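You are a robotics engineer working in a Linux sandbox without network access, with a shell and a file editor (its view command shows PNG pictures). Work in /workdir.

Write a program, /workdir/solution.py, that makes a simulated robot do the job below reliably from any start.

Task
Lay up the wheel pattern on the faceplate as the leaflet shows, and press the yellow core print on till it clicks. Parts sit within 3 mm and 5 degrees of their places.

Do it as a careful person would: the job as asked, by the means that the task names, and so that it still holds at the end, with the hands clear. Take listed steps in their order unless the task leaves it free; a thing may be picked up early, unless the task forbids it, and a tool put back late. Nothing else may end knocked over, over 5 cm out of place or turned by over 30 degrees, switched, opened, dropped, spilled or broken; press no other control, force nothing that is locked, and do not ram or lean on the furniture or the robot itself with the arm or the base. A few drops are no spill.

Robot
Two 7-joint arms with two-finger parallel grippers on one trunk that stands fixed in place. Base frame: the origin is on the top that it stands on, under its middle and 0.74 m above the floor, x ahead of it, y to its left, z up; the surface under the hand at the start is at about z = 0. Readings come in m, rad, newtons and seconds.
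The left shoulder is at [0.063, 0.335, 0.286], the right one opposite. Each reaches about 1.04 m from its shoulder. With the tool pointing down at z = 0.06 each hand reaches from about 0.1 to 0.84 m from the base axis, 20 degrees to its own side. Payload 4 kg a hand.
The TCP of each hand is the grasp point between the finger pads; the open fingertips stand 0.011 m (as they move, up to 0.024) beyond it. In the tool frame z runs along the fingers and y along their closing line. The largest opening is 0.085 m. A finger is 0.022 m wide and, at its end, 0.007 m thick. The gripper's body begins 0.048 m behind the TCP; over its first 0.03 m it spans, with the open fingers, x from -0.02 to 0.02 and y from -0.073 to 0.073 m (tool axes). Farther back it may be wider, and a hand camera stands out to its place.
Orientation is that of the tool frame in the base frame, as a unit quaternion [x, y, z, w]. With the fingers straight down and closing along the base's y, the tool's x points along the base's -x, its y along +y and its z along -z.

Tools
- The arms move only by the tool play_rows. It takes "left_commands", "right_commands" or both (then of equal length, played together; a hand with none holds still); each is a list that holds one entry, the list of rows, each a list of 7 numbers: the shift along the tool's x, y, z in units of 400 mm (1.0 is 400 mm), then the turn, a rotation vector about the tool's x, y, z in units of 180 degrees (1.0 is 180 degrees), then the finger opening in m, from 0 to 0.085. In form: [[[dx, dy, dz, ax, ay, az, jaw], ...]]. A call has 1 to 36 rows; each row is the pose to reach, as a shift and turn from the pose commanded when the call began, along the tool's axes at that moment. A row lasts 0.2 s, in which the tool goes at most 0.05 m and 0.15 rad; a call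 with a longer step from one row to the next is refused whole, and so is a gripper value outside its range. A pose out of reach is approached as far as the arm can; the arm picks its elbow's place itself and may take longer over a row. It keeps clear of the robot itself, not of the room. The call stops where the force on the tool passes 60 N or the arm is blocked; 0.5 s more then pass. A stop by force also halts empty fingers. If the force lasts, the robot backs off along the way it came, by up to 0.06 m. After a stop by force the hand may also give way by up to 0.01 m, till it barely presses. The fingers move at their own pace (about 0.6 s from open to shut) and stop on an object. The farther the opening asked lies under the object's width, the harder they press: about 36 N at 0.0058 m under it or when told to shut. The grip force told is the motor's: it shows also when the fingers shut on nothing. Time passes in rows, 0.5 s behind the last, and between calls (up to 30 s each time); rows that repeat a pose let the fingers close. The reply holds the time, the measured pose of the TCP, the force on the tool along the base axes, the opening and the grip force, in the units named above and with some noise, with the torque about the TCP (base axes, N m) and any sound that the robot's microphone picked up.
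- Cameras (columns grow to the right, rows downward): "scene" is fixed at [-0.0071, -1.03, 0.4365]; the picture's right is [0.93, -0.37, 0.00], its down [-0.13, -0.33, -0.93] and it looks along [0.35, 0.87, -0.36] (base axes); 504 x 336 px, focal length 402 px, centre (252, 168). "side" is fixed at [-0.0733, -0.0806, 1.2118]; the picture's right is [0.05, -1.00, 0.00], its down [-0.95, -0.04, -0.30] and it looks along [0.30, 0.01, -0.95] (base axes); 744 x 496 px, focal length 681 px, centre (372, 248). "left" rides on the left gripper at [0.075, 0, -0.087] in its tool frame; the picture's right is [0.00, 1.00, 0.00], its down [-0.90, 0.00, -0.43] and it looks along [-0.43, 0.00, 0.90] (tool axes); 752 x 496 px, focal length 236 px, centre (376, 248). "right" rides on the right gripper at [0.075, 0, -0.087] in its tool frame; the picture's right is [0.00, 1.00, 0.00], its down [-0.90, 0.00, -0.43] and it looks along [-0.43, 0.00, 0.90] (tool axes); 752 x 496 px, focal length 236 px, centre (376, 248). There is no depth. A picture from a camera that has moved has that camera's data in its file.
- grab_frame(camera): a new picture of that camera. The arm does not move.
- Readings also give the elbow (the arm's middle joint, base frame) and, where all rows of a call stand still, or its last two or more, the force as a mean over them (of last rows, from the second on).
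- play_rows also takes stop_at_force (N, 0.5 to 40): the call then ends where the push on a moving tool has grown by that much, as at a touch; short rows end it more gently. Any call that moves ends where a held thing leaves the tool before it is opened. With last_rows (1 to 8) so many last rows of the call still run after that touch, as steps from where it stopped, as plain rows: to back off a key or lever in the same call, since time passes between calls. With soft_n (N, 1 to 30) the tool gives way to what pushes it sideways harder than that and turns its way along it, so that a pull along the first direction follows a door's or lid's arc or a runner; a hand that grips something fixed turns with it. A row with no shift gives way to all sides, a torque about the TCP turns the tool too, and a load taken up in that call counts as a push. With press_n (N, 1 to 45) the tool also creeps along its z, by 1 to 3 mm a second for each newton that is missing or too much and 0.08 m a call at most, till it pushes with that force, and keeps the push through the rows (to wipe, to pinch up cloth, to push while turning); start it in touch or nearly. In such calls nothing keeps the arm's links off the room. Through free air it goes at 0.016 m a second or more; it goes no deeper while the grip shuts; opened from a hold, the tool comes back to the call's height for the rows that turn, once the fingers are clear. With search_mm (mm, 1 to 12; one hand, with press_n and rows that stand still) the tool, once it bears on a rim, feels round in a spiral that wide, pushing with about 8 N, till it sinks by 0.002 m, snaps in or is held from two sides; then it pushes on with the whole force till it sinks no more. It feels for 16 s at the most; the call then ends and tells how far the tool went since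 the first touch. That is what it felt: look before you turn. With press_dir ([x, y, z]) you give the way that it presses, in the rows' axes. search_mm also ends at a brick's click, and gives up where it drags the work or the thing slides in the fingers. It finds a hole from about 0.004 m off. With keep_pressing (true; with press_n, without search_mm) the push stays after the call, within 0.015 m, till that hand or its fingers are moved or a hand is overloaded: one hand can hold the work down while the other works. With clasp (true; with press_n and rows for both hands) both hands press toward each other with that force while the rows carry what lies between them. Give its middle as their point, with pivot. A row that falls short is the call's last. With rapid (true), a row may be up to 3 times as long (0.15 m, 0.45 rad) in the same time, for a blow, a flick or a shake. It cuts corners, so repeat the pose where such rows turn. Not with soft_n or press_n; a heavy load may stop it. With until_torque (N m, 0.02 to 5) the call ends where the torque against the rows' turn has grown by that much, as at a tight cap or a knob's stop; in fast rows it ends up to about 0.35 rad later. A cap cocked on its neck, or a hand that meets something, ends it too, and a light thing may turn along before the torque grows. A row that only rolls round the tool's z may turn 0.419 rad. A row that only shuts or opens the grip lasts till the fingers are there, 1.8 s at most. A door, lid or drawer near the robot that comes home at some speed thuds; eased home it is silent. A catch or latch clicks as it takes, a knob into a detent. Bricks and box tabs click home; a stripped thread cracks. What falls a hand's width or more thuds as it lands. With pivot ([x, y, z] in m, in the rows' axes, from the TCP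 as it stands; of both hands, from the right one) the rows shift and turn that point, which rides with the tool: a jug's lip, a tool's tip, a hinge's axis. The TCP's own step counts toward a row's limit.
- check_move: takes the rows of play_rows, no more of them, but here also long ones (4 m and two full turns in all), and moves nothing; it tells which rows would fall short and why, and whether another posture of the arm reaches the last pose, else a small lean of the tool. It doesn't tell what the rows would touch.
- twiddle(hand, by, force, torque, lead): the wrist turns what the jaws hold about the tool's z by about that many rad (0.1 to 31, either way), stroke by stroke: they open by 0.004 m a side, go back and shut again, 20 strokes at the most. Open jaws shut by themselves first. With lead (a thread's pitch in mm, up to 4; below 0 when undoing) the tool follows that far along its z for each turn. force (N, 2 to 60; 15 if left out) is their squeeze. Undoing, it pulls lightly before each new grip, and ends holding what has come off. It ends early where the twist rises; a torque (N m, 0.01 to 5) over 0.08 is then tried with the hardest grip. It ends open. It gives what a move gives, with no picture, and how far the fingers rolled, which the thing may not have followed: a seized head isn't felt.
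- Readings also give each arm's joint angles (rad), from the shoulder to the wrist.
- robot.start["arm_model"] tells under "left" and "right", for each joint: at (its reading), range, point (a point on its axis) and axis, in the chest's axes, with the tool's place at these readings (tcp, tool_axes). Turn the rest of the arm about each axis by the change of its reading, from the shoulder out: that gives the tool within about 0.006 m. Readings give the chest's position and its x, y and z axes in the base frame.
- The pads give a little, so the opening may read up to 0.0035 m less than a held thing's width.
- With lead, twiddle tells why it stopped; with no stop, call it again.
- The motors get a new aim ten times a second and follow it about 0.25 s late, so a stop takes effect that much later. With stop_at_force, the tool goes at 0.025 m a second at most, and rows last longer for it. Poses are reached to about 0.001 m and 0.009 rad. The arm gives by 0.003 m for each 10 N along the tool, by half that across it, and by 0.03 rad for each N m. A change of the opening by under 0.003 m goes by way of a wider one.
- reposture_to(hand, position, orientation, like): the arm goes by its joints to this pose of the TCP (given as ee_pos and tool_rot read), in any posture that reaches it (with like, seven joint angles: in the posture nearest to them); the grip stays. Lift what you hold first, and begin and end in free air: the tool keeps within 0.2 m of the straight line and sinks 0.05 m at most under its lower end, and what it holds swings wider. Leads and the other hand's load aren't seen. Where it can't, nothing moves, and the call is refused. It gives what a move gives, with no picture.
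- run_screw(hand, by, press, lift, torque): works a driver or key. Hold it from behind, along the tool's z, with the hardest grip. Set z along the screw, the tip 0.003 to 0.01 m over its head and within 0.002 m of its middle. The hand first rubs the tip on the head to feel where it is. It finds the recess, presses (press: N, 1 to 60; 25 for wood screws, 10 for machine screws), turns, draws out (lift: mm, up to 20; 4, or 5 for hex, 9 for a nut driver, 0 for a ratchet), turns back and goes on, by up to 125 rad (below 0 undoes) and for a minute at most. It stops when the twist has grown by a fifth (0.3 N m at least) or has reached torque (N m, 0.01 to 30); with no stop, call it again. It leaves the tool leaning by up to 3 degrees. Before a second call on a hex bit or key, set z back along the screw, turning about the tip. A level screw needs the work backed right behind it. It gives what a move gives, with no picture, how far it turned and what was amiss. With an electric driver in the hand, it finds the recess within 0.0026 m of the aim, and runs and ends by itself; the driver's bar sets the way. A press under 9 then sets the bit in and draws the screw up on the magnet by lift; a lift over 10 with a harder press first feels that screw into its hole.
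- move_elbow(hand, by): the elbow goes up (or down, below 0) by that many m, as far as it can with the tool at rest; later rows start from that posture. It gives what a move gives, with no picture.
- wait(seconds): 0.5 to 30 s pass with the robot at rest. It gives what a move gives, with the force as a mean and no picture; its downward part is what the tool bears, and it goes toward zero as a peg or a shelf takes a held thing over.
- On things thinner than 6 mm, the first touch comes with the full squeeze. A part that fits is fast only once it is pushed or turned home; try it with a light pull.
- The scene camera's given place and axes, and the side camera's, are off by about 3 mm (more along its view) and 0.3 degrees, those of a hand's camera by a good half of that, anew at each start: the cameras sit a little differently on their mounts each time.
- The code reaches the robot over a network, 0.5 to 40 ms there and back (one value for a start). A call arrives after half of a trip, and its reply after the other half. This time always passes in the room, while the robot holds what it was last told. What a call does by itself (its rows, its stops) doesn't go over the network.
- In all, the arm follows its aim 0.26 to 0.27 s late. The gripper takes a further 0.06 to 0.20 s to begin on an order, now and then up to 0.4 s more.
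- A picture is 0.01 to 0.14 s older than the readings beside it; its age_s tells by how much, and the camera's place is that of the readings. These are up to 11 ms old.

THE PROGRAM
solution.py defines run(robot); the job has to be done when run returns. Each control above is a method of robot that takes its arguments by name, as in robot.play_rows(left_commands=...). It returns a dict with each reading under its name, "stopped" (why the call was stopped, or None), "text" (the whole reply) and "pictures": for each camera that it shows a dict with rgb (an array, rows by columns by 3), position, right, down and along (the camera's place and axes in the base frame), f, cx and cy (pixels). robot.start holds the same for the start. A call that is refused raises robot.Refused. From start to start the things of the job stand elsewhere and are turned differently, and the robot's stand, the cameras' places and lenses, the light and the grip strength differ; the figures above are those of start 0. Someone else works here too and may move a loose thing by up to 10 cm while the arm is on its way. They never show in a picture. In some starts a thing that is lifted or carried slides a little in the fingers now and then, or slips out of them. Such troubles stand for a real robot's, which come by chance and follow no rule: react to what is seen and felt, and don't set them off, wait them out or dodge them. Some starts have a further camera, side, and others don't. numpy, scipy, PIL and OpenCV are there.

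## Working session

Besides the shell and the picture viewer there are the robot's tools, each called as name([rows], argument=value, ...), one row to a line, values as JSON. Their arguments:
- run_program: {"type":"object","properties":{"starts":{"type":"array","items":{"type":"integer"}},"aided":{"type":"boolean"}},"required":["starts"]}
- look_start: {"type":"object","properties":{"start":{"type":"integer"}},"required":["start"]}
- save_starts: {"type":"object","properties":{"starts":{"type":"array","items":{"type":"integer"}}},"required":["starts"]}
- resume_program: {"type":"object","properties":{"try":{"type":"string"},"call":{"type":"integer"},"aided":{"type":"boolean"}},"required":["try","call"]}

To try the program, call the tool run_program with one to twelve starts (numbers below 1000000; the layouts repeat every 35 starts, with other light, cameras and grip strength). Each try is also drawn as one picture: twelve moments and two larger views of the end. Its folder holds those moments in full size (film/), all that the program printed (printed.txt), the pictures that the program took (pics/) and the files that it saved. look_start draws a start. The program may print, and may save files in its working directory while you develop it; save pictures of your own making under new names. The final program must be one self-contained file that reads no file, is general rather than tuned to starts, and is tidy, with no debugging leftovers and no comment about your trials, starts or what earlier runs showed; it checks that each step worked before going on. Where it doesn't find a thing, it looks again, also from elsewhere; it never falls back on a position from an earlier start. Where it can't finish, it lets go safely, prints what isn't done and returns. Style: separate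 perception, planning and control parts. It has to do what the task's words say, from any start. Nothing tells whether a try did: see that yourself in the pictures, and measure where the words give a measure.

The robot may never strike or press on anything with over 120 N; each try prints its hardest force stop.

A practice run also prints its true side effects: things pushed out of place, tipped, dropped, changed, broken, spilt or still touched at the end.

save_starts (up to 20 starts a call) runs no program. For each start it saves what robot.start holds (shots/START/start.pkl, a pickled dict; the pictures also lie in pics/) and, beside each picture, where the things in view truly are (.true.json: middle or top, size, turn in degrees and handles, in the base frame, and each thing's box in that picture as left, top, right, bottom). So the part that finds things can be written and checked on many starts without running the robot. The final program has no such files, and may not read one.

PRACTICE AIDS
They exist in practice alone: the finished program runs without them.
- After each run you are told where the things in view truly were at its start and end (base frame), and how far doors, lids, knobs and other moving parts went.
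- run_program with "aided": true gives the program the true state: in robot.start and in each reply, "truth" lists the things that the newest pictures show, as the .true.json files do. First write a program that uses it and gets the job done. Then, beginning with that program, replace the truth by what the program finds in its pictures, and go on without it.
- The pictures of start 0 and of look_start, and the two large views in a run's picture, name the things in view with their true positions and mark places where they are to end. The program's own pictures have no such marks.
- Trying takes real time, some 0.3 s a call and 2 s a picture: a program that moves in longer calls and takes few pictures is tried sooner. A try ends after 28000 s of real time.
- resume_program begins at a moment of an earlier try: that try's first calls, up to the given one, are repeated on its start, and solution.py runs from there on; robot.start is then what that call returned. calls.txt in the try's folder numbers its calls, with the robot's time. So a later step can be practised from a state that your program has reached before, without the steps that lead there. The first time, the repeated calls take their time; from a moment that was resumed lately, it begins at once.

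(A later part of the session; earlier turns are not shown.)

```bash
cd /workdir; cat dev/src/2_perception.py
```

```text
# ======================================================================================
# Perception
# ======================================================================================

WORK_AREA = np.array([(-0.12, -1.0), (0.9, 1.0)])           # the part of the bench plane that is searched


class Eye:
    """A hand camera: its mount, its colour cast, and where its own arm finds the faceplate."""

    def __init__(self):
        self.mount = CAMERA_MOUNT
        self.bench_tint = None
        self.plate = None


class View:
    """A picture from a hand camera, with the tool's pose and the colour class of each pixel."""

    def __init__(self, picture, eye, opening):
        self.eye, self.focal = eye, picture["f"]
        self.centre = np.array([picture["cx"], picture["cy"]]) - 0.5
        self.rgb = np.asarray(picture["rgb"], np.float32)
        left, _, right = np.linalg.svd(np.column_stack([picture[axis] for axis in ("right", "down", "along")]))
        self.tool = frame(picture["position"], left @ right) @ inverse(CAMERA_MOUNT)
        self.gripper = self._gripper_mask(opening)
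        logs = np.log(cv2.GaussianBlur(self.rgb, (0, 0), 0.8) + 4)
        tint = logs[..., :2] - logs[..., 1:]
        if eye.bench_tint is None:
            eye.bench_tint = self._bench_tint(tint)
        self.classes = self._classify(tint - eye.bench_tint)
        brightness = logs.mean(2)
        self.pale = brightness > np.median(np.r_[brightness[self.classes == BENCH], 0]) + 0.3

    @property
    def camera(self):
        return self.tool @ self.eye.mount

    @property
    def position(self):
        return self.camera[:3, 3]

    def project(self, points):
        local = place(inverse(self.camera), points)
        return self.centre + self.focal * local[..., :2] / np.maximum(local[..., 2:], 1e-3)

    def pixel_size(self, point):
        return norm(point - self.position) / self.focal

    def sample(self, image, pixels, outside):
        """The image's values at the nearest pixels."""
        u, v = np.moveaxis(np.rint(np.clip(pixels, -1, 9999)).astype(int), -1, 0)
        inside = (u >= 0) & (u < image.shape[1]) & (v >= 0) & (v < image.shape[0])
        return np.where(inside, image[np.where(inside, v, 0), np.where(inside, u, 0)], outside)

    def classes_at(self, points):
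        return self.sample(self.classes, self.project(points), UNSEEN)

    def silhouette(self, hulls, parts=()):
        """Mask of the pixels that these parts and the convex hulls of these point sets cover."""
        slices = [place(part.pose, at_height(part.kind.shape.outline, z))
                  for part in parts for z in np.linspace(0, part.kind.shape.height, 6)]
        mask = np.zeros(self.rgb.shape[:2], np.uint8)
        for k, points in enumerate([*slices, *hulls]):
            if (place(inverse(self.camera), points)[:, 2] > 0.005).all():
                pixels = np.int32(np.clip(self.project(points), -20000, 20000))
                cv2.fillPoly(mask, [pixels if k < len(slices) else cv2.convexHull(pixels)], 1)
        return mask

    def _gripper_mask(self, opening):
        half, tip = opening / 2, fingertip_reach(opening)
        finger = [(0.009, half, tip), (0.009, half + 0.007, tip), (0.011, half, tip - 0.04),
                  (0.009, half + 0.016, tip - 0.025)]
        inner_link = [(0.018, half + 0.002, tip - 0.042), (0.018, half + 0.012, tip - 0.042), (0.018, 0.008, -0.09)]
        outer_link = [(0.009, half + 0.002, tip - 0.036), (0.009, half + 0.028, tip - 0.036),
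                      (0.012, 0.05 + 0.22 * half, -0.048), (0.019, 0.068, -0.1), (0.019, 0.008, -0.09)]
        hulls = [[(sx * x, side * y, z) for x, y, z in corners for sx in (-1, 1)]
                 for corners in (finger, inner_link, outer_link) for side in (-1, 1)]
        hulls.append([(x, y, z) for x, z in ((-0.02, -0.048), (0.012, -0.048), (0.03, -0.09)) for y in (-0.03, 0.03)])
        margin = 19 if self.eye.mount is CAMERA_MOUNT else 7
        return cv2.dilate(self.silhouette([place(self.tool, hull) for hull in hulls]), np.ones((margin, margin)))

    def _bench_tint(self, tint):
        """The commonest tint in front of the robot is the bench top's."""
        spots = at_height(np.mgrid[0.1:0.6:0.005, -0.5:0.5:0.005].reshape(2, -1).T, 0.0)
        pixels = self.project(spots)
        pixels = pixels[self.sample(self.gripper, pixels, 1) == 0]
        tints = np.column_stack([self.sample(tint[..., k], pixels, 0) for k in (0, 1)])
        bluest = np.median(tints[tints.sum(1) < np.percentile(tints.sum(1), 40)], 0)
        return np.median(tints[norm(tints - bluest) < 0.07], 0)

    def _classify(self, tint):
        red, yellow = tint[..., 0] - 0.19, tint[..., 1] - 0.11            # as against a neutral grey
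        hue, strength = np.degrees(np.arctan2(yellow, red)), np.hypot(red, yellow)
        warm = (strength > 0.14) & (hue > -25) & (hue < 110)
        classes = np.select(
            [self.gripper > 0, warm & (hue < 13), warm & (hue < 42), warm & (yellow > 0.52) & (hue > 66), warm,
             norm(tint) < 0.105, strength <= 0.14],
            [UNSEEN, RED, MAHOGANY, YELLOW, PINE, BENCH, GREY], OTHER)
        return classes.astype(np.uint8)


class PlanMap:
    """A grid over the bench; rows run along x and columns along y."""

    def __init__(self, corners, cell):
        self.origin, self.cell = np.asarray(corners[0]), cell
        self.size = np.maximum(np.int32((corners[1] - self.origin) / cell), 1)

    def points(self, z):
        return at_height(self.spot(np.moveaxis(np.indices(self.size), 0, -1)), z)

    def spot(self, index):
        return self.origin + np.asarray(index) * self.cell

    def matches(self, seen, hit, anchors, stencils, yaws, judge):
        """Try stencils, sets of points in the sought thing's frame, at each anchor cell and yaw.

        For each stencil, judge gets the share of hits among its seen points and the share that is seen.
        Returns rows of score, x, y and yaw: the best for each anchor, the highest score first.
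        """
        border = int(max(norm(stencil).max() for stencil in stencils) / self.cell) + 2
        marks = np.pad(np.uint8(seen) + (hit & seen), border)
        strides, cells = np.array([marks.shape[1], 1]), np.argwhere(anchors)
        starts, scores = (cells + border) @ strides, []
        for yaw in yaws:
            shares = []
            for stencil in stencils:
                offsets = np.int32(np.rint(stencil @ turn((0, 0, -yaw))[:2, :2] / self.cell)) @ strides
                values = marks.take(offsets[:, None] + starts)
                count = (values > 0).sum(0)
                shares.append(((values > 1).sum(0) / np.maximum(count, 1), count / len(stencil)))
            scores.append(judge(*shares))
        rows = np.column_stack([np.max(scores, 0), self.spot(cells), np.asarray(yaws)[np.argmax(scores, 0)]])
        return rows[np.argsort(-rows[:, 0])]


# ---- fitting models to the edges in a picture

@dataclass
class Edges:
    """Model edge points matched to a picture: one linear equation for each."""
    points: np.ndarray
    gradients: np.ndarray       # pixels across the edge for each metre that the point moves
    misses: np.ndarray          # pixels from the model's edge to the picture's
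    expected: int               # how many edge points should have been visible

    @classmethod
    def joined(cls, several):
        return cls(*(np.concatenate([getattr(edges, name) for edges in several])
                     for name in ("points", "gradients", "misses")), sum(edges.expected for edges in several))

    def jacobian(self, pivot):
        return np.hstack([self.gradients, np.cross(self.points - pivot, self.gradients)])

    def weights(self, scale):
        return 1 / (1 + (self.misses / scale) ** 2)

    @property
    def support(self):
        """The share of the visible model edges that the picture confirms."""
        return np.sum(np.abs(self.misses) < 1.0) / max(self.expected, 12)


def match_edges(view, points, tangents, reach):
    """Seek the strongest colour step within reach pixels across each projected model edge."""
    pixels = view.project(points)
    across = (view.project(points + 1e-4 * tangents) - pixels)[:, ::-1] * (1, -1)
    across /= np.maximum(norm(across), 1e-9)[:, None]
    ends = pixels[:, None] + across[:, None] * np.array([-2.5, 0, 2.5])[:, None]
    free = (view.sample(view.gripper, ends, 1) == 0).all(1)
    points, pixels, across = points[free], pixels[free], across[free]
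    offsets = np.arange(-reach - 1.5, reach + 1.6, 0.5)
    u, v = np.moveaxis(pixels[:, None] + across[:, None] * offsets[:, None], -1, 0)
    profiles = np.stack([map_coordinates(view.rgb[..., k], (v, u), order=1, mode="nearest") for k in range(3)], -1)
    steps = 2 * norm(gaussian_filter1d(profiles, 1.3, axis=1, order=1, mode="nearest"))
    before, here, after = steps[:, 2:-4], steps[:, 3:-3], steps[:, 4:-2]
    offsets = offsets[3:-3]
    peaks = (here >= before) & (here > after) & (here > 3.5)
    merit = peaks * np.sqrt(here) * np.exp(-(offsets / (reach + 1.0)) ** 2)
    found = merit.max(1, initial=0) > 0
    pick = (np.flatnonzero(found), merit.argmax(1)[found])
    misses = offsets[pick[1]] + 0.25 * (before - after)[pick] / (before - 2 * here + after)[pick]
    points, across = points[found], across[found]
    gradients = np.column_stack([((view.project(points + 1e-4 * axis) - pixels[found]) * across).sum(1)
                                 for axis in np.eye(3)]) / 1e-4
    return Edges(points, gradients, misses, len(pixels))


def hidden(points, viewpoint, distance, depth=0.09):
    """Which points a solid, given by its distance function, hides from the viewpoint."""
    sight = (viewpoint - points) / norm(viewpoint - points)[:, None]
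    steps = np.arange(0.002, depth, 0.003)[:, None, None]
    return (distance(points + steps * sight) < -0.0008).any(0)


def flanks(viewpoint, centre, radii, heights):
    """Points and tangents on the two lines where an upright round thing meets the background."""
    offset = viewpoint[:2] - centre
    slope = (radii[-1] - radii[0]) / (heights[-1] - heights[0])
    cosine = (radii[0] + slope * (viewpoint[2] - heights[0])) / max(norm(offset), 1e-9)
    if abs(cosine) > 0.7:
        return np.empty((0, 3)), np.empty((0, 3))
    sides = arc(1.0, np.arctan2(offset[1], offset[0]) + np.arccos(cosine) * np.array([-1, 1]))
    points = at_height(centre + sides[:, None] * np.asarray(radii)[:, None], np.asarray(heights))
    return points.reshape(-1, 3), np.repeat(at_height(sides * slope, 1.0), len(heights), 0)


def part_edges(view, part, blockers=()):
    """The edges of a part that this view should show, as points and tangents in the base frame."""
    shape = part.kind.shape
    viewpoint = place(inverse(part.pose), view.position)
    points, normals, faces, of_hole = shape.rims
    face_seen = faces * (viewpoint[2] - points[:, 2]) > 0
    facing = ((viewpoint - points) * normals).sum(1)
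    wall_pixels = view.focal * shape.height * facing / norm(viewpoint - points) ** 2
    distinct = np.where(face_seen, (wall_pixels < 0.4) | (wall_pixels > 3), wall_pixels > 3)
    keep = np.where(of_hole, face_seen, distinct)
    points, tangents = points[keep], np.cross(normals[keep], UP)
    if shape.radii:
        shares = np.linspace(0.2, 0.8, int(shape.height / 0.004))
        extra = flanks(viewpoint, np.zeros(2), np.interp(shares, (0, 1), shape.radii), shares * shape.height)
        points, tangents = np.vstack([points, extra[0]]), np.vstack([tangents, extra[1]])
        keep = np.full(len(points), True)
    else:
        keep = ~hidden(points, viewpoint, shape.distance, 0.06)
    points, tangents = place(part.pose, points), tangents @ part.pose[:3, :3].T
    for distance in blockers:
        keep &= ~hidden(points, view.position, distance)
    return points[keep], tangents[keep]


# How freely a fit may shift and turn a part
ON_BENCH = np.array([0.02, 0.02, 1e-5, 1e-5, 1e-5, 0.3])
ON_SEAT = np.array([0.002, 0.002, 0.003, 0.04, 0.04, 0.04])
IN_HAND = np.array([0.004, 0.001, 0.004, 0.02, 0.1, 0.05])  # in the tool's axes
ANYHOW = np.array([0.01, 0.01, 0.01, 0.3, 0.3, 0.3])


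def fit_part(views, part, freedom=ON_BENCH, blockers=(), reaches=(5, 4, 3, 2, 2), axes=np.eye(3)):
    """Move a part's model onto its edges. Returns the fitted part and how well the pictures support it.

    freedom holds the expected errors of the given pose, as shifts along and turns about the axes.
    """
    stiffness = np.kron(np.eye(2), axes) / freedom @ np.kron(np.eye(2), axes).T
    stiffness = stiffness.T @ stiffness
    fitted = Part(part.kind, part.pose, min(view.pixel_size(part.middle) for view in views))

    def edges_within(reach):
        return Edges.joined([match_edges(view, *part_edges(view, fitted, blockers), reach) for view in views])

    for reach in reaches:
        edges = edges_within(reach)
        jacobian, step = edges.jacobian(fitted.pose[:3, 3]), np.zeros(6)
        for _ in range(4):
            weighted = jacobian.T / (1 + ((edges.misses - jacobian @ step) / (reach / 4)) ** 2)
            step = np.linalg.solve(weighted @ jacobian + stiffness,
                                   weighted @ edges.misses - stiffness @ difference(fitted.pose, part.pose))
        fitted.pose = nudged(fitted.pose, step)
    return fitted, edges_within(2).support


def colour_share(view, part, blockers=()):
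    """The share of the part's visible face that has its colour, and the share of the face that is visible."""
    shape = part.kind.shape
    viewpoint = place(inverse(part.pose), view.position)
    level = np.interp(viewpoint[2] / norm(viewpoint), (-0.6, -0.4, 0.4, 0.6), (0.0, 0.5, 0.5, 1.0))
    points = place(part.pose, at_height(shape.face, level * shape.height))
    classes = view.classes_at(points)
    seen = classes != UNSEEN
    for distance in blockers:
        seen &= ~hidden(points, view.position, distance)
    alike, same = has_colour(classes[seen], part.kind.colour), classes[seen] == part.kind.colour
    return min(alike.sum(), 2 * same.sum()) / max(seen.sum(), 1), seen.mean()


def has_colour(classes, colour):
    """Gloss and shade make a colour pass for its neighbour."""
    alike = {RED: MAHOGANY, MAHOGANY: RED, YELLOW: PINE, PINE: YELLOW}.get(colour, colour)
    return (classes == colour) | (classes == alike)


# ---- the faceplate, the leaflet and what else stands on the bench

def find_bench(grid, floor):
    """The corners of the bench top."""
    rows, columns = (np.flatnonzero((floor == BENCH).any(0).sum(axis) > 0.25 / grid.cell) for axis in (1, 0))
    return grid.spot([(rows[0], columns[0]), (rows[-1], columns[-1])]) if len(rows) and len(columns) else None


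def find_leaflet(grid, floor, wall):
    """The leaflet's lower edge: a straight border of its width between the bench and the grey card."""
    bench = (floor == BENCH).any(0)
    card = ~bench & (np.sum(floor == GREY, 0) > np.sum(np.isin(floor, (PINE, MAHOGANY, RED, YELLOW)), 0))
< truncated lines 295-358 >
...ce(plate, points), tangents @ plate[:3, :3].T


def calibrate(eye, views, plate):
    """Fit the faceplate's pose and the camera's mount to views from several sides. Returns the support."""
    free = [0, 1, 5]
    stiffness = np.diag(1 / np.array([0.05, 0.05, 0.5] + [0.002] * 3 + [0.003] * 3) ** 2) * 4

    def refine(plate, reach, with_pins):
        normal = stiffness.copy()
        pull = -stiffness @ np.r_[np.zeros(3), difference(eye.mount, CAMERA_MOUNT)]
        for view in views:
            edges = match_edges(view, *plate_edges(view, plate, with_pins), reach)
            by_mount = -edges.jacobian(view.position) @ np.kron(np.eye(2), view.tool[:3, :3])
            jacobian = np.hstack([edges.jacobian(plate[:3, 3])[:, free], by_mount])
            weighted = jacobian.T * edges.weights(reach / 4)
            normal, pull = normal + weighted @ jacobian, pull + weighted @ edges.misses
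        step = np.linalg.solve(normal, pull)
        eye.mount = nudged(eye.mount, step[3:])
        return nudged(plate, np.array([step[0], step[1], 0, 0, 0, step[2]]))

    def support(plate):
        return np.mean([match_edges(view, *plate_edges(view, plate), 2).support for view in views])

    for reach in (12, 9, 6, 4, 3):
        plate = refine(plate, reach, False)
    plate = max((level_frame(*plate[:3, 3], yaw) for yaw in np.radians(np.arange(-22, 23, 1.0))), key=support)
    for reach in (4, 3, 3, 2, 2, 2):
        plate = refine(plate, reach, True)
    eye.plate = plate
    return support(plate)


# ---- loose parts

def pin_hulls(scene):
    return [place(scene.plate, at_height(circle(radius + 0.002, centre, 8), np.array([0.0, top - PLATE_TOP] * 4)))
            for centre, radius, top in PINS]


def fixture_hulls(scene):
    """Convex point sets for the robot, faceplate, planks and leaflet, each with the part colours that it shows."""
    grey = [at_height(circle(0.052, shoulder[:2], 16), np.array([0.0, 0.2] * 8))
            for shoulder in scene.shoulders.values()]
    grey.append(at_height(circle(0.05, count=16), np.array([0.0, 0.1] * 8)))
    grey.append(np.array(list(itertools.product((-0.115, 0.075), (-0.028, 0.028), (0.08, 0.112)))))
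    plate = [place(scene.plate, at_height(circle(PLATE_RADIUS + 0.002), np.array([0.0, -0.016] * 48)))]
    planks = [place(pose, list(itertools.product((-length, length), (-width, width), (0.0, 0.02))))
              for pose, length, width in scene.planks]
    half, levels = LEAFLET_WIDTH / 2 + 0.005, np.linspace(0, LEAFLET_HEIGHT, 6)
    card = [place(scene.leaflet, [(z * LEAFLET_RUN / LEAFLET_HEIGHT - 0.005, y, z) for y in (-half, half) for z in zs])
            for zs in zip(levels, levels[1:])]
    groups = ((grey + pin_hulls(scene), [GREY]), (plate, []), (planks, [MAHOGANY, RED]),
              (card, [GREY, PINE, MAHOGANY, RED, YELLOW]))
    return [(hull, colours) for hulls, colours in groups for hull in hulls]


def open_bench(view, scene):
    """The view's colour classes, with the fixtures and what is laid on them marked as unseen."""
    covered = view.silhouette([hull for hull, _ in fixture_hulls(scene)], scene.laid)
    return np.where(covered > 0, UNSEEN, view.classes).astype(np.uint8)


def blockers_near(scene, part):
    """Distance functions of the things that may hide some of this part."""
    near = [other.distance for other in scene.loose + scene.laid
            if other is not part and 0.02 < norm(other.middle - part.middle) < 0.2]
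    return near + [scene.plate_distance] * bool(norm(part.middle - scene.plate[:3, 3]) < 0.3)


def confirmed(view, part, support, blockers=()):
    """Whether a fitted part is really there."""
    share, seen = colour_share(view, part, blockers)
    return support > 0.55 and share > 0.8 and seen > 0.45


def footprint_matches(view, classes, kind, area):
    """Poses at which a part of this kind, lying flat, explains the colours in an area of the bench."""
    shape = kind.shape
    grid = PlanMap(area, 0.0015 if shape.radii else 0.003)
    top, foot = (view.sample(classes, view.project(grid.points(z)), UNSEEN) for z in (shape.height, 0.0))
    hit = has_colour(top, kind.colour) & (has_colour(foot, kind.colour) | (foot == UNSEEN))
    if hit.sum() * grid.cell ** 2 < 0.35 * cv2.contourArea(np.float32(shape.outline)):
        return []
    border, normals = along_outline(shape.outline, 0.008 if shape.radii else 0.012)
    rows = grid.matches(top != UNSEEN, hit, cv2.blur(np.float32(hit), (int(0.024 / grid.cell) | 1,) * 2) > 0.45,
                        [border - 0.003 * normals, np.vstack([border + gap * normals for gap in (0.002, 0.006)])],
                        np.arange(0, kind.symmetry, PI / 30) if kind.symmetry else [0.0],
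                        lambda inside, around: (inside[0] - around[0]) * np.minimum(inside[1] / 0.7, 1))
    rows, poses = rows[rows[:, 0] > 0.5], []
    while len(rows):
        poses.append(level_frame(*rows[0, 1:3], 0.0, rows[0, 3]))
        rows = rows[Part(kind, poses[-1]).distance(at_height(rows[:, 1:3], shape.height / 2)) > 0.008]
    return poses


def colour_patches(view, classes, scene, colours):
    """Each colour with the bounding areas, on the bench plane, of its patches that could hold a part."""
    grid = PlanMap(np.clip(view.position[:2] + 1.7 * view.position[2] * np.array([[-1], [1]]), *scene.bench), 0.004)
    points = grid.points(0.012)
    near = norm(points - view.position) < 1.9 * view.position[2]
    plan = view.sample(classes, view.project(points), UNSEEN)
    for colour in colours:
        mask = cv2.morphologyEx(np.uint8(has_colour(plan, colour) & near), cv2.MORPH_OPEN, np.ones((2, 2)))
        count, labels, boxes, _ = cv2.connectedComponentsWithStats(mask)
        for label, (y, x, width, length, cells) in zip(range(1, count), boxes[1:]):
            if np.sum(plan[labels == label] == colour) * grid.cell ** 2 > 0.0003 and cells * grid.cell ** 2 < 0.06:
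                yield colour, np.array([grid.spot((x, y)) - 0.035, grid.spot((x + length, y + width)) + 0.035])


def find_flat_parts(view, scene):
    """The parts that lie flat on the bench in this view."""
    classes = open_bench(view, scene)
    kinds = [kind for kind in LEAFLET_ORDER if scene.still_to_lay(kind)]
    found = []
    for colour, area in colour_patches(view, classes, scene, {kind.colour for kind in kinds}):
        for kind in kinds:
            for pose in footprint_matches(view, classes, kind, area) if kind.colour == colour else ():
                blockers = blockers_near(scene, Part(kind, pose))
                part, support = fit_part([view], Part(kind, pose), blockers=blockers)
                if confirmed(view, part, support, blockers):
                    found.append((support, part))
    parts = []
    for _, part in sorted(found, key=lambda entry: -entry[0]):
        if not any(overlap(part, other) for other in parts):
            parts.append(part)
    return parts


def overlap(part, other):
    """Whether two parts would take up the same room."""
    if norm(part.middle - other.middle) > part.kind.shape.reach + other.kind.shape.reach:
        return False
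    return any(np.mean(b.distance(place(a.pose, at_height(a.kind.shape.face, a.kind.shape.height / 2))) < 0.002) > 0.15
               for a, b in ((part, other), (other, part)))


def update_loose_parts(view, scene):
    """Bring the list of loose parts up to date with what this view shows."""
    for part in scene.loose:
        share, seen = colour_share(view, part, blockers_near(scene, part))
        if seen > 0.5 and share < 0.4 and scene.leaflet_distance(np.linspace(part.middle, view.position, 30)).min() > 0:
            scene.forget(part)
    for part in find_flat_parts(view, scene):
        rivals = [other for other in scene.loose if overlap(part, other)]
        if not any(not other.flat or other.doubt < 0.8 * part.doubt and norm(other.middle - part.middle) < 0.012
                   for other in rivals):
            scene.loose = [other for other in scene.loose if other not in rivals] + [part]


def settle_way_up(views, scene, part):
    """Decide from close views which face of a part is up. On a pine segment only the notch tells."""
    shape = part.kind.shape
    ways_up = sorted((part.pose, part.pose @ shape.flip), key=tilt_of)
    if shape.reversible:
        part.pose = ways_up[0]
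    elif part.kind is PINE_SEGMENT:
        blockers = blockers_near(scene, part)
        upright, overturned = (fit_part(views, Part(part.kind, pose), ON_BENCH / 10, blockers)[1] for pose in ways_up)
        part.pose = ways_up[1 if overturned > upright + 0.02 else 0]


def confirm_part(view, scene, part):
    """The loose part as a close view shows it now. None if it is not where it was."""
    part.doubt = np.inf
    update_loose_parts(view, scene)
    if part.flat:
        for other in scene.loose_of(part.kind):
            if other is not part and norm(other.middle - part.middle) < 0.015:
                settle_way_up([view], scene, other)
                return other
        return None
    blockers = blockers_near(scene, part)
    share, seen = colour_share(view, part, blockers)
    return part if part in scene.loose and (seen < 0.2 or share > 0.7) else None


def confirm_seat(view, kind, seat):
    """Whether the view shows a part of this kind lying on this seat."""
    part, support = fit_part([view], Part(kind, seat), ON_SEAT)
    return support > 0.65 and part.lies_at(seat)


# ---- a part that may lie any way up and on top of anything

def colour_evidence(view, scene, colour):
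    """For each pixel, from -1 to 1, how it speaks for a part of this colour that is not yet known."""
    def covered(hulls, parts):
        return cv2.dilate(view.silhouette(hulls, parts), np.ones((5, 5))) > 0

    parts = scene.loose + scene.laid
    same = covered([hull for hull, colours in fixture_hulls(scene) if colour in colours],
                   [part for part in parts if part.kind.colour == colour])
    alike = covered([], [part for part in parts if has_colour(part.kind.colour, colour)])
    match = has_colour(view.classes, colour) & ~(view.pale & (colour == GREY))
    unexplained = match & ~same & ~(alike & (view.classes != colour))
    return np.select([view.classes == UNSEEN, unexplained, match, covered(pin_hulls(scene), parts)],
                     [0.0, 1.0, 0.4, -0.4], -1.0)


def unexplained_spots(view, scene, colour):
    """Places where the view shows this colour and nothing known accounts for it, the nearest first."""
    classes = np.where(colour_evidence(view, scene, colour) == 1, view.classes, UNSEEN)
    spots = [np.r_[area.mean(0), 0.02] for _, area in colour_patches(view, classes, scene, [colour])]
    return sorted(spots, key=lambda spot: norm(spot - view.position))


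def filling_poses(views, scene, kind, spot):
    """Poses near a spot in which a part of this kind fills the room that its colour marks in all views."""
    shape, cell, random = kind.shape, 0.003, np.random.default_rng(0)
    origin = np.r_[spot[:2] - shape.reach - 0.06, -cell]
    size = np.int32(np.array([2 * shape.reach + 0.12] * 2 + [0.14]) / cell)
    cells = origin + cell * np.indices(size).reshape(3, -1).T
    evidence = np.mean([view.sample(colour_evidence(view, scene, kind.colour), view.project(cells), 0.0)
                        for view in views], 0)
    evidence[(cells[:, 2] < 0) | (scene.distance(cells) < -0.001)] = -1.0
    evidence = gaussian_filter(evidence.reshape(size), 0.8)
    inside = np.vstack([at_height(shape.face, z) for z in (0.003, shape.height - 0.003)]) - shape.middle

    def filling(middles, rotations):
        points = middles[:, None] + inside @ rotations.as_matrix().transpose(0, 2, 1)
        return evidence[tuple(np.clip(np.int32((points - origin) / cell + 0.5), 0, size - 1).T)].mean(0)

    count, tries = 144, 100
    yaws, rolls = np.arange(count) * PI * (3 - np.sqrt(5)), np.linspace(-PI, PI, count)
    rotations = Rotation.from_euler("ZXY", np.column_stack([yaws, random.normal(0, 0.25, count), rolls]))
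    rotations = rotations[np.repeat(range(count), tries)]
    middles = (random.choice(cells[evidence.ravel() >= 0.7 * evidence.max()], count * tries)
               - rotations.apply(random.choice(inside, count * tries)))
    for spread in np.geomspace(0.008, 0.001, 12):
        best = np.repeat(tries * np.arange(count) + filling(middles, rotations).reshape(count, -1).argmax(1), tries)
        steps = random.normal(0, spread, (count * tries, 6))
        steps[::tries] = 0
        steps[:, 3:] *= 0 if shape.radii else 1 / shape.reach       # the room tells little of a round part's axis
        middles, rotations = middles[best] + steps[:, :3], Rotation.from_rotvec(steps[:, 3:]) * rotations[best]
    middles, rotations = middles[::tries], rotations[::tries]
    scores = filling(middles, rotations)
    return [frame(middles[k], rotations[k].as_matrix()) @ frame(-shape.middle)
            for k in np.argsort(-scores) if scores[k] > max(0.15, scores.max() - 0.3)]


def find_stray_part(views, scene, colour, spot, guesses=()):
    """A part of this colour, not yet known, from close views of a spot. None if there is none."""
    kinds = [kind for kind in LEAFLET_ORDER if kind.colour == colour and scene.still_to_lay(kind)]
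    suggested = (Part(kind, pose) for kind in kinds for pose in filling_poses(views, scene, kind, spot))
    best, best_support = None, 0.7
    for guess in itertools.chain(guesses, suggested):
        blockers = blockers_near(scene, guess)
        part, support = fit_part(views, guess, ANYHOW, blockers, (6, 5, 4, 3, 2, 2))
        if (support > best_support and not any(overlap(part, other) for other in scene.loose + scene.laid)
                and np.mean([colour_share(view, part, blockers)[0] for view in views]) > 0.7):
            best, best_support = part, support
        if best_support > 0.9:
            break
    if best is None:
        return None
    settle_way_up(views, scene, best)
    if tilt_of(best.pose) < 0.05 and abs(best.middle[2] - best.kind.shape.middle[2]) < 0.003:
        return fit_part(views, Part(best.kind, level_frame(*best.pose[:2, 3], 0.0, yaw_of(best.pose))))[0]
    return best


# ---- the part in the hand

def find_held_part(view, load):
    """The held part with its pose in the tool frame, sought around where it was last. None if it is not made out."""
    best = (0.0, None)
    slides = np.array(list(itertools.product((0, -1, 1, -2, 2), (0, 1, -1, 2), (0, -1, 1, -2, 2))))
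    for along, down, pitch in sorted(slides, key=norm):
        guess = view.tool @ nudged(load.pose, np.array([0.005 * along, 0, 0.004 * down, 0, 0.15 * pitch, 0]))
        part, support = fit_part([view], Part(load.kind, guess), IN_HAND, (), (6, 4, 3, 2, 2), view.tool[:3, :3])
        if support > best[0] and colour_share(view, part)[0] > 0.7:
            best = (support, part)
        if best[0] > 0.9:
            break
    return Part(load.kind, inverse(view.tool) @ best[1].pose) if best[0] > 0.65 else None
```

```bash
cd /workdir; cat dev/src/3_planning.py; cat dev/build.py; cat dev/hook.py
```

```text
# ======================================================================================
# Planning
# ======================================================================================

SIDES = {"left": 1, "right": -1}                            # with the sign of the outward azimuth
WRIST = np.array([0.0, 0.0, -0.31])                         # the wrist's centre in the tool frame
WRIST_NEAREST, WRIST_FARTHEST = 0.255, 0.715                # from the shoulder
TWIST_LIMIT, AZIMUTH_LIMIT = np.radians(150), np.radians(125)
HOVER = 0.05                                                # over a part, to look before gripping it
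FINGER_PLAYS = (0.016, 0.008)                               # how much wider than a part they open, if there is room
ROUTE_MARGIN, PARTS_TOP = 0.02, 0.028
TIPPINGS, STEEPEST_LEAN = np.radians([0, 20, 35, 50, 65]), np.radians(80)


# ---- the arm's reach

def to_polar(pose, shoulder):
    """The wrist's azimuth and radius about the shoulder, the tool's twist against the arm, its lean and height."""
    x, y, _ = place(pose, WRIST) - shoulder
    yaw, lean = yaw_and_lean(pose)
    return np.array([np.arctan2(y, x), np.hypot(x, y), wrap(yaw - np.arctan2(y, x)), *lean, pose[2, 3]])


def from_polar(polar, shoulder):
    azimuth, radius, twist, *lean, height = polar
    pose = tool_pose((0.0, 0.0, height), azimuth + twist, lean)
    pose[:2, 3] = arc(radius, azimuth, shoulder[:2]) - (pose[:3, :3] @ WRIST)[:2]
    return pose


def strain(poses, shoulder):
    """How awkward each tool pose is for the arm; infinite where it is out of reach."""
    wrists = poses[:, :3, 3] + poses[:, :3, :3] @ WRIST - shoulder
    azimuths, reaches = np.arctan2(wrists[:, 1], wrists[:, 0]), norm(wrists)
    twists = wrap(np.arctan2(poses[:, 1, 0] + poses[:, 0, 1], poses[:, 0, 0] - poses[:, 1, 1]) - azimuths)
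    spare = np.minimum.reduce([reaches - WRIST_NEAREST, WRIST_FARTHEST - reaches, norm(wrists[:, :2]) - 0.2,
                               0.3 * (AZIMUTH_LIMIT - np.abs(azimuths))])
    inward = np.maximum(-azimuths * np.sign(shoulder[1]) - 1.2, 0)
    cost = 0.4 * (twists / TWIST_LIMIT) ** 4 + 0.6 * np.exp(-np.abs(spare) / 0.02) + 0.5 * reaches + 2 * inward
    return np.where((spare > 0) & (np.abs(twists) < TWIST_LIMIT), cost, np.inf)


# ---- clearance

@functools.cache
def hand_body(opening):
    """Balls that stand for the hand, as rows of x, y, z and radius in the tool frame."""
    half, tip = opening / 2, fingertip_reach(opening)
    sections = np.array([                                   # z, half the width in x, inner y, outer y
        (-0.1, 0.028, 0.0, 0.062), (-0.078, 0.02, 0.0, 0.0635 + 0.25 * half),
        (-0.048, 0.02, 0.55 * half, 0.055 + 0.35 * half), (tip - 0.037, 0.018, half, half + 0.03),
        (tip - 0.026, 0.0135, half, half + 0.016), (tip - 0.018, 0.011, half, half + 0.008),
        (tip, 0.011, half, half + 0.007)])
    balls = []
    for z in np.r_[tip - np.array([0, 0.006, 0.012, 0.018, 0.025, 0.032, 0.039]), np.linspace(-0.034, -0.1, 6)]:
        width, inner, outer = (np.interp(z, sections[:, 0], column) for column in sections.T[1:])
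        xs, ys = np.linspace(-width, width, 4), np.linspace(inner, outer, 2 + int((outer - inner) / 0.013))
        balls += [(x, side * y, z, 0.0) for x in xs for y in ys for side in (-1, 1)
                  if abs(x) == width or y in (inner, outer)]
    balls += [(x, y, -0.053, 0.005) for x in (-0.015, -0.005, 0.005, 0.015) for y in np.linspace(-0.025, 0.025, 6)]
    balls += [(0.0, 0.0, z, 0.05) for z in np.linspace(-0.125, -0.33, 9)]
    balls += [(0.075, 0.0, -0.09, 0.024), (0.052, 0.0, -0.11, 0.022)]                   # the hand camera
    balls += [(0.055, y, -0.16, 0.028) for y in (-0.027, 0.0, 0.027)]                   # the wrist's camera
    return np.array(balls)


def body_holding(opening, kind, held):
    """The hand's body with a part, whose pose in the tool frame is held."""
    return np.vstack([hand_body(opening), at_height(place(held, kind.shape.corners), 0.0)])


def clearance(scene, poses, body, ignore=(), floor=-0.01):
    """For each tool pose, the smallest gap between the body and the scene or a level floor."""
    points = poses[:, None, :3, 3] + body[:, :3] @ poses[:, :3, :3].transpose(0, 2, 1)
    return (np.minimum(scene.distance(points, ignore), points[..., 2] - floor) - body[:, 3]).min(1)


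def routes(scene, side, start, goal, body, stay_low=False):
    """Clear ways for the tool from start to goal, as lists of poses, the best first.

    The wrist swings about the shoulder, on a plain or a bulging arc, and rises only as far as it must.
    """
    shoulder = scene.shoulders[side]
    first, last = to_polar(start, shoulder), to_polar(goal, shoulder)
    count = int(max(np.abs(last - first) / (0.06, 0.03, 0.13, 0.1, 0.1, 0.04))) + 3
    shares = np.linspace(0, 1, count)
    end_gaps = clearance(scene, np.array([start, goal]), body, floor=PARTS_TOP)

    def way(bulge):
        polars = first + np.outer(shares, last - first)
        polars[:, 1] += bulge * np.sin(PI * shares)
        if stay_low:
            polars[:, 5] = min(first[5], last[5])
        poses = np.array([from_polar(polar, shoulder) for polar in polars])
        travelled = np.r_[0, np.cumsum(norm(np.diff(poses[:, :2, 3], axis=0)) + 0.002)]
        needed = np.minimum(np.minimum(end_gaps[0] + 0.2 * travelled, end_gaps[1] + 0.2 * (travelled[-1] - travelled)),
                            ROUTE_MARGIN) - 0.001
        blocked = np.full(count, True)
        while blocked.any() and poses[:, 2, 3].max() < 0.42:
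            blocked[blocked] = clearance(scene, poses[blocked], body, floor=PARTS_TOP) < needed[blocked]
            poses[blocked, 2, 3] += 0.01 + 0.1 * poses[blocked, 2, 3]
        heights = maximum_filter1d(poses[:, 2, 3], 3) if stay_low else poses[:, 2, 3]
        poses[:, 2, 3] = np.minimum(np.maximum.accumulate(heights), np.maximum.accumulate(heights[::-1])[::-1])
        reachable = np.isfinite(strain(poses, shoulder))
        if blocked.any() or not (reachable.all() or not reachable[0] and reachable[reachable.argmax():].all()):
            return None
        return poses[:, 2, 3].max() - max(first[5], last[5]), [*poses, goal]

    detours = []
    for bulge in (0.0, -0.04, 0.04, -0.09, 0.09, -0.15, 0.15, -0.22):
        found = way(bulge)
        if found and found[0] < 0.05:
            yield found[1]
        elif found:
            detours.append(found)
    yield from (poses for _, poses in sorted(detours, key=lambda found: found[0]))


# ---- grips

@dataclass(eq=False)
class Grip:
    tool: np.ndarray        # the tool's pose in the part's frame
    width: float
    cost: float


def grip_spots(kind):
    """Centre, yaw, width and cost: across a segment, on the cross's middle or an arm, or across a round part."""
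    if kind in SEGMENTS:
        return [(arc(PIN_CIRCLE, angle, RING_CENTRE), angle + side * PI / 2, RING_OUTER - RING_INNER, 3 * abs(angle))
                for angle in np.radians([0, -12, 12, -23, 23, -34, 34]) for side in (-1, 1)]
    if kind is CROSS:
        return [((0.0, 0.0), PI / 4, 0.046, 0.0)] + [((0.037, 0.0), yaw, 0.017, 2.0) for yaw in (0.0, PI)]
    return [((0.0, 0.0), 0.0, 2 * kind.shape.radii[0], 0.0)]


@functools.cache
def grips_for(kind):
    """Ways to hold a part from above, with which it can be laid."""
    shape, leans = kind.shape, np.radians([0, 10, 20, 30, 40, -10, -20, -30])
    gap = 0.002 if shape.height < 0.02 else 0.004 if kind in SEGMENTS else 0.007        # fingertips over the underside
    grips = []
    for (centre, yaw, width, cost), lean in itertools.product(grip_spots(kind), leans):
        tips = gap + FINGER_WIDTH / 2 * abs(np.sin(lean))
        beyond = max(((gap + shape.height) / 2 - tips) / np.cos(lean), 0.005)           # how far they pass the centre
        tool = tool_pose((*centre, tips + beyond * np.cos(lean)), yaw, (0.0, lean))
        grips.append(Grip(tool @ frame((0, 0, beyond - fingertip_reach(width))), width, cost))
    return grips


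@functools.cache
def pinches_for(kind):
    """Ways to pinch a part from any side, across it or from face to face, deeply or with the very tips."""
    height, pinches = kind.shape.height, []
    for over, spot, roll in itertools.product((0.0, PI / 2, -PI / 2), grip_spots(kind), np.arange(16) * PI / 8):
        centre, yaw, width, cost = spot
        width = height if over else width
        tool = tool_pose((*centre, height / 2), yaw) @ frame(rotation=turn((over, 0, 0)) @ turn((0, roll, 0)))
        pinches += [Grip(tool @ frame((0, 0, beyond - fingertip_reach(width))), width, cost / 2 + extra)
                    for beyond, extra in ((0.005, 0.0), (-0.003, 1.0), (-0.0105, 4.0))]
    return pinches


def backed_off(tools, distance):
    """Tool poses, one or a stack, moved as nearly upward as they can go between the fingers' faces."""
    across = tools[..., :3, 1]
    way = UP - across * across[..., 2:]
    moved = tools.copy()
    moved[..., :3, 3] += distance * way / np.maximum(norm(way), 1e-6)[..., None]
    return moved


def free_seats(scene, kind):
    """The poses on the faceplate where a part of this kind is still wanted."""
    seats = [scene.plate @ level_frame(0, 0, kind.level, angle) for angle in kind.seat_angles]
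    if kind in SEGMENTS:
        seats = [seat @ level_frame(PIN_CIRCLE, 0, 0) for seat in seats]
    return [seat for seat in seats
            if not any(part.kind is kind and norm(part.pose[:3, 3] - seat[:3, 3]) < 0.03 for part in scene.laid)]


@dataclass(eq=False)
class Stance:
    """A hand at a part, about to grip it or to let it go."""
    side: str
    grip: Grip
    part: Part
    pose: np.ndarray        # the part's
    opening: float
    cost: float = 0.0
    on_seat: bool = False

    @property
    def tool(self):
        return self.pose @ self.grip.tool

    @property
    def hold(self):
        return self.side, self.grip


def workable(scene, stances):
    """The stances that are in reach and clear of the scene, with their costs."""
    kept = []
    for (side, opening, part), group in itertools.groupby(stances, lambda s: (s.side, s.opening, s.part)):
        group = list(group)
        tools = np.array([stance.tool for stance in group])
        costs = sum(strain(raised(tools, height), scene.shoulders[side]) for height in (0.0, HOVER)) / 2
        costs += np.arccos(np.clip(-tools[:, 2, 2], -1, 1)) * np.where(tools[:, 2, 0] > 0, 0.75, 1.5)
        costs += np.where(np.abs(tools[:, 2, 1]) < 0.7, 2 * np.abs(tools[:, 2, 1]), np.inf)
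        for distance, least, weight, floor in ((0.0, 0.0015, 0.0, -0.0005), (0.008, 0.003, 3.0, -0.01),
                                               (0.025, 0.003, 0.0, -0.01), (HOVER, 0.003, 3.0, -0.01)):
            live = np.isfinite(costs)
            gaps = clearance(scene, backed_off(tools[live], distance), hand_body(opening), [part], floor)
            costs[live] += np.where(gaps > least, weight * np.exp(-np.abs(gaps) / 0.004), np.inf)
        kept += [replace(stance, cost=cost) for stance, cost in zip(group, costs) if np.isfinite(cost)]
    return kept


def stances_at(scene, part, poses, holds):
    """Workable stances at a part in any of these poses, for these pairs of side and grip."""
    poses = [same for pose in poses for same in Part(part.kind, pose).same_poses()]
    for play in FINGER_PLAYS:
        stances = workable(scene, [Stance(side, grip, part, pose, grip.width + play)
                                   for side, grip in holds for pose in poses])
        if stances:
            break
    return stances


def holds_of(stances):
    return list(dict.fromkeys(stance.hold for stance in stances))


def pair_up(picks, puts, reluctance):
    """Transfers as (cost, pick, put), each with one hand and one grip, the cheapest first."""
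    by_hold = {}
    for put in puts:
        by_hold.setdefault(put.hold, []).append(put)
    pairs = [(pick.cost + put.cost + pick.grip.cost + reluctance(pick.hold)
              + 0.04 * abs(wrap(yaw_of(put.tool) - yaw_of(pick.tool))), pick, put)
             for pick in picks for put in by_hold.get(pick.hold, ())]
    return sorted(pairs, key=lambda pair: pair[0])


def resting_poses(scene, part):
    """Free places on the bench where a part can wait for another grip, the roomiest for both arms first."""
    spots = at_height(np.mgrid[0.15:0.65:0.04, -0.6:0.61:0.04].reshape(2, -1).T, 0.012)
    room = np.minimum(scene.distance(spots, [part]), 0.07)
    stretch = np.max([np.abs(norm(spots[:, :2] - shoulder[:2]) - 0.45) for shoulder in scene.shoulders.values()], 0)
    for spot in spots[np.argsort(stretch - 5 * room)]:
        for yaw in np.arange(0, part.kind.symmetry or 1e-3, PI / 6):
            pose = level_frame(spot[0], spot[1], 0.0, yaw)
            if scene.distance(place(pose, part.kind.shape.corners), [part]).min() > 0.025:
                yield pose


def releases(kind, grip):
    """Costs and poses, against a flat resting pose, in which a part with this grip can be let go.

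    It may be tipped on its edge, to bring the hand nearer upright, and then falls on its underside.
    Failing that it is left upside down, to be turned over where there is room.
    """
    lean = np.arccos(np.clip(-grip.tool[2, 2], -1, 1))
    ahead = np.r_[grip.tool[:2, 2], 0.0] / max(np.sin(lean), 1e-6)
    edge = at_height(kind.shape.outline[np.argmax(kind.shape.outline @ ahead[:2])], 0.0)
    for tilt in TIPPINGS:
        if -0.1 < lean - tilt < STEEPEST_LEAN:
            yield 3 * tilt, frame(edge, turn(tilt * np.cross(UP, ahead))) @ frame(-edge)
    if lean > PI - STEEPEST_LEAN:
        yield 7.0, kind.shape.flip


def bench_puts(scene, part, holds, count):
    """Stances that leave a part on the bench, in one of so many resting poses, the best first."""
    poses = (same for pose in resting_poses(scene, part) for same in Part(part.kind, pose).same_poses())
    poses, puts = list(itertools.islice(poses, count)), []
    for side, grip in holds:
        for cost, release in releases(part.kind, grip):
            stances = [Stance(side, grip, part, pose @ release, grip.width + FINGER_PLAYS[0]) for pose in poses]
            puts += [replace(put, cost=put.cost + cost) for put in workable(scene, stances)]
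    return sorted(puts, key=lambda put: put.cost)


def rescues(scene, part, reluctance):
    """Picks and puts that bring a wedged or overturned part onto the open bench, the best first."""
    choices = itertools.product(FINGER_PLAYS[::-1], SIDES, pinches_for(part.kind), part.same_poses())
    stances = [Stance(side, grip, part, pose, grip.width + play) for play, side, grip, pose in choices]
    distinct = {(pick.side, *pick.tool.round(3).flat): pick for pick in workable(scene, stances)}
    approach = np.linspace(0, HOVER, 6)
    picks = [pick for pick in distinct.values()
             if clearance(scene, np.array([backed_off(pick.tool, gap) for gap in approach]),
                          hand_body(pick.opening)).min() > 0.001]
    return [pair[1:] for pair in pair_up(picks, bench_puts(scene, part, holds_of(picks), 36), reluctance)]


def transfers(scene, parts, reluctance):
    """Ways to bring one of these like parts nearer its seat, as chains of stances, the best first.

    A chain is a pick and a put on the seat or, where no grip suits both, a pick and a put
    on the bench, followed by the pick and put that will finish it. Rescues come last.
    reluctance gives the extra cost of a pair of side and grip.
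    """
    kind = parts[0].kind
    holds = list(itertools.product(SIDES, grips_for(kind)))
    picks = [stance for part in parts for stance in stances_at(scene, part, [part.pose], holds)]
    carried = parts[0] if len(parts) == 1 else Part(kind, scene.plate)
    seats = [replace(put, on_seat=True) for put in stances_at(scene, carried, free_seats(scene, kind), holds)]
    direct = pair_up(picks, seats, reluctance)
    yield from (pair[1:] for pair in direct if pair[0] < 4.5)
    chains = [(cost - 2.5, pick, put) for cost, pick, put in direct if cost >= 4.5]
    for part in parts if seats else ():
        own = [pick for pick in picks if pick.part is part]
        for pose in itertools.islice(resting_poses(scene, part), 60 if own else 0):
            puts = stances_at(scene, part, [pose], holds_of(own))
            onward = pair_up(stances_at(scene, part, [pose], holds_of(seats)) if puts else [], seats, reluctance)
            chains += [(first[0] + second[0], *first[1:], *second[1:])
                       for first in pair_up(own, puts, reluctance)[:6] for second in onward[:6]]
    yield from (chain[1:] for chain in sorted(chains, key=lambda chain: chain[0]))
    for part in parts if seats else ():
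        yield from rescues(scene, part, reluctance)


# ---- places to look from

def station(scene, side, outward, twist=0.0):
    """A high tool pose that overlooks the bench; outward is the arm's azimuth toward its own side."""
    return from_polar((SIDES[side] * outward, 0.37, twist, 0.0, 0.2, 0.35), scene.shoulders[side])


def viewpoints(scene, side, target, distance, twists, aside=0.0):
    """Tool poses with about these twists whose camera sees the target from this distance, the best first.

    aside puts the target to one side of the picture, as a share of the distance.
    """
    offset = target - scene.shoulders[side]
    sight = CAMERA_MOUNT[:3, 3] + distance * np.array([-0.15, aside, 0.99])
    leans = list(itertools.product(np.radians([0, -12, 12, -24, 24]), repeat=2))
    poses = np.array([tool_pose((0, 0, 0), np.arctan2(offset[1], offset[0]) + twist, lean)
                      for twist in twists for lean in leans])
    poses[:, :3, 3] = target - poses[:, :3, :3] @ sight
    costs = strain(poses, scene.shoulders[side]) + 2 * np.arccos(np.clip(-poses[:, 2, 2], -1, 1))
    costs[clearance(scene, poses, hand_body(FULL_OPENING), floor=PARTS_TOP) < ROUTE_MARGIN] = np.inf
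    return [poses[k] for k in np.argsort(costs) if np.isfinite(costs[k])]
import glob,sys
src='\n\n'.join(open(f).read() for f in sorted(glob.glob('/workdir/dev/src/*.py')))
if 'final' not in sys.argv:
    extra=open('/workdir/dev/traces.py').read()
    if 'drop' in sys.argv: extra+=f'_SEED,_BIAS={sys.argv[2]},{sys.argv[3]}\n'+open('/workdir/dev/inject.py').read()
    if 'with' in sys.argv: extra+=open(sys.argv[sys.argv.index('with')+1]).read()
    src+=open('/workdir/dev/hook.py').read().replace('#TRACES#',extra)
compile(src,'s','exec')
open('/workdir/solution.py','w').write(src)
print(len(src.splitlines()),'lines')


# ---- development hook (not part of the final program)
import pickle as _pk, time as _tm, traceback as _tb, os as _os
_LOG = open("log.txt", "w")
_REC = []
def _say(*a):
    print(*a, file=_LOG, flush=True)
np.set_printoptions(suppress=True, precision=4, linewidth=200, legacy="1.25")
class _Rec:
    def __init__(s, r):
        s.r, s.start, s.Refused, s.n = r, r.start, r.Refused, 0
        _REC.append(("start", {}, s._slim(r.start)))
    def _slim(s, rep):
        rep = dict(rep)
        rep["pictures"] = {c: {**p, "rgb": cv2.imencode(".png", np.asarray(p["rgb"], np.uint8))[1]} for c, p in (rep.get("pictures") or {}).items()}
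        return rep
    def __getattr__(s, name):
        def call(**k):
            s.n += 1
            try:
                rep = getattr(s.r, name)(**k)
            except s.Refused as e:
                _say(s.n, name, "REFUSED", e); _REC.append((name, k, ("refused", str(e)))); raise
            _REC.append((name, k, s._slim(rep)))
            side = k.get("hand") or k.get("camera") or ("left" if "left_commands" in k else "right")
            opts = {a: b for a, b in k.items() if "commands" not in a and a not in ("hand", "camera", "position", "orientation", "like")}
            if name == "check_move":
                if "every row" not in rep["text"]: _say(" ", s.n, "check", side, rep["text"][:260])
            elif name == "grab_frame":
                _say(" ", s.n, "pic", side)
            else:
                known = ("ee_pos", "tool_rot", "force", "torque", "width", "joint angles", "elbow", "chest", "text", "clock", "pictures", "stopped", "truth", "joints allow")
                _say(" ", s.n, name[:4], side[0], len(k.get(side + "_commands", [[]])[0]), opts or "", "t", rep["clock"], rep[side + "_ee_pos"], "w", rep[side + "_width"], "F", rep[side + "_wrist_force"],
                     "q", np.round(rep[side + "_joint angles"], 1), (rep["stopped"] or "")[:110], {a: b for a, b in rep.items() if not any(x in a for x in known)} or "")
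            return rep
        return call
def _mm(step): return np.r_[step[:3] * 1000, np.degrees(step[3:])].round(1)
def _trace(owner, name, show):
    f = getattr(owner, name) if not isinstance(owner, dict) else owner[name]
    def g(*a, **k):
        t = _tm.process_time(); r = f(*a, **k)
        try: text = show(r, *a, **k)
        except Exception as e: text = "trace error " + repr(e)
        if text is not None: _say(f"{name} [{_tm.process_time() - t:.1f}s]", text)
        return r
    owner.__setitem__(name, g) if isinstance(owner, dict) else setattr(owner, name, g)
def _parts(ps): return "; ".join(f"{p.kind.name[:4]} {p.middle[0]:.3f},{p.middle[1]:.3f},{np.degrees(yaw_of(p.pose)):.0f}" + (f" z{p.middle[2]:.3f} tilt{np.degrees(tilt_of(p.pose)):.0f}" if tilt_of(p.pose) > .03 else "") for p in ps)
#TRACES#
def run(robot):
    try:
        Job(_Rec(robot)).run()
    except Exception:
        _say(_tb.format_exc()); print(_tb.format_exc()[-600:])
    finally:
        _pk.dump(_REC, open("rec.pkl", "wb"))
```

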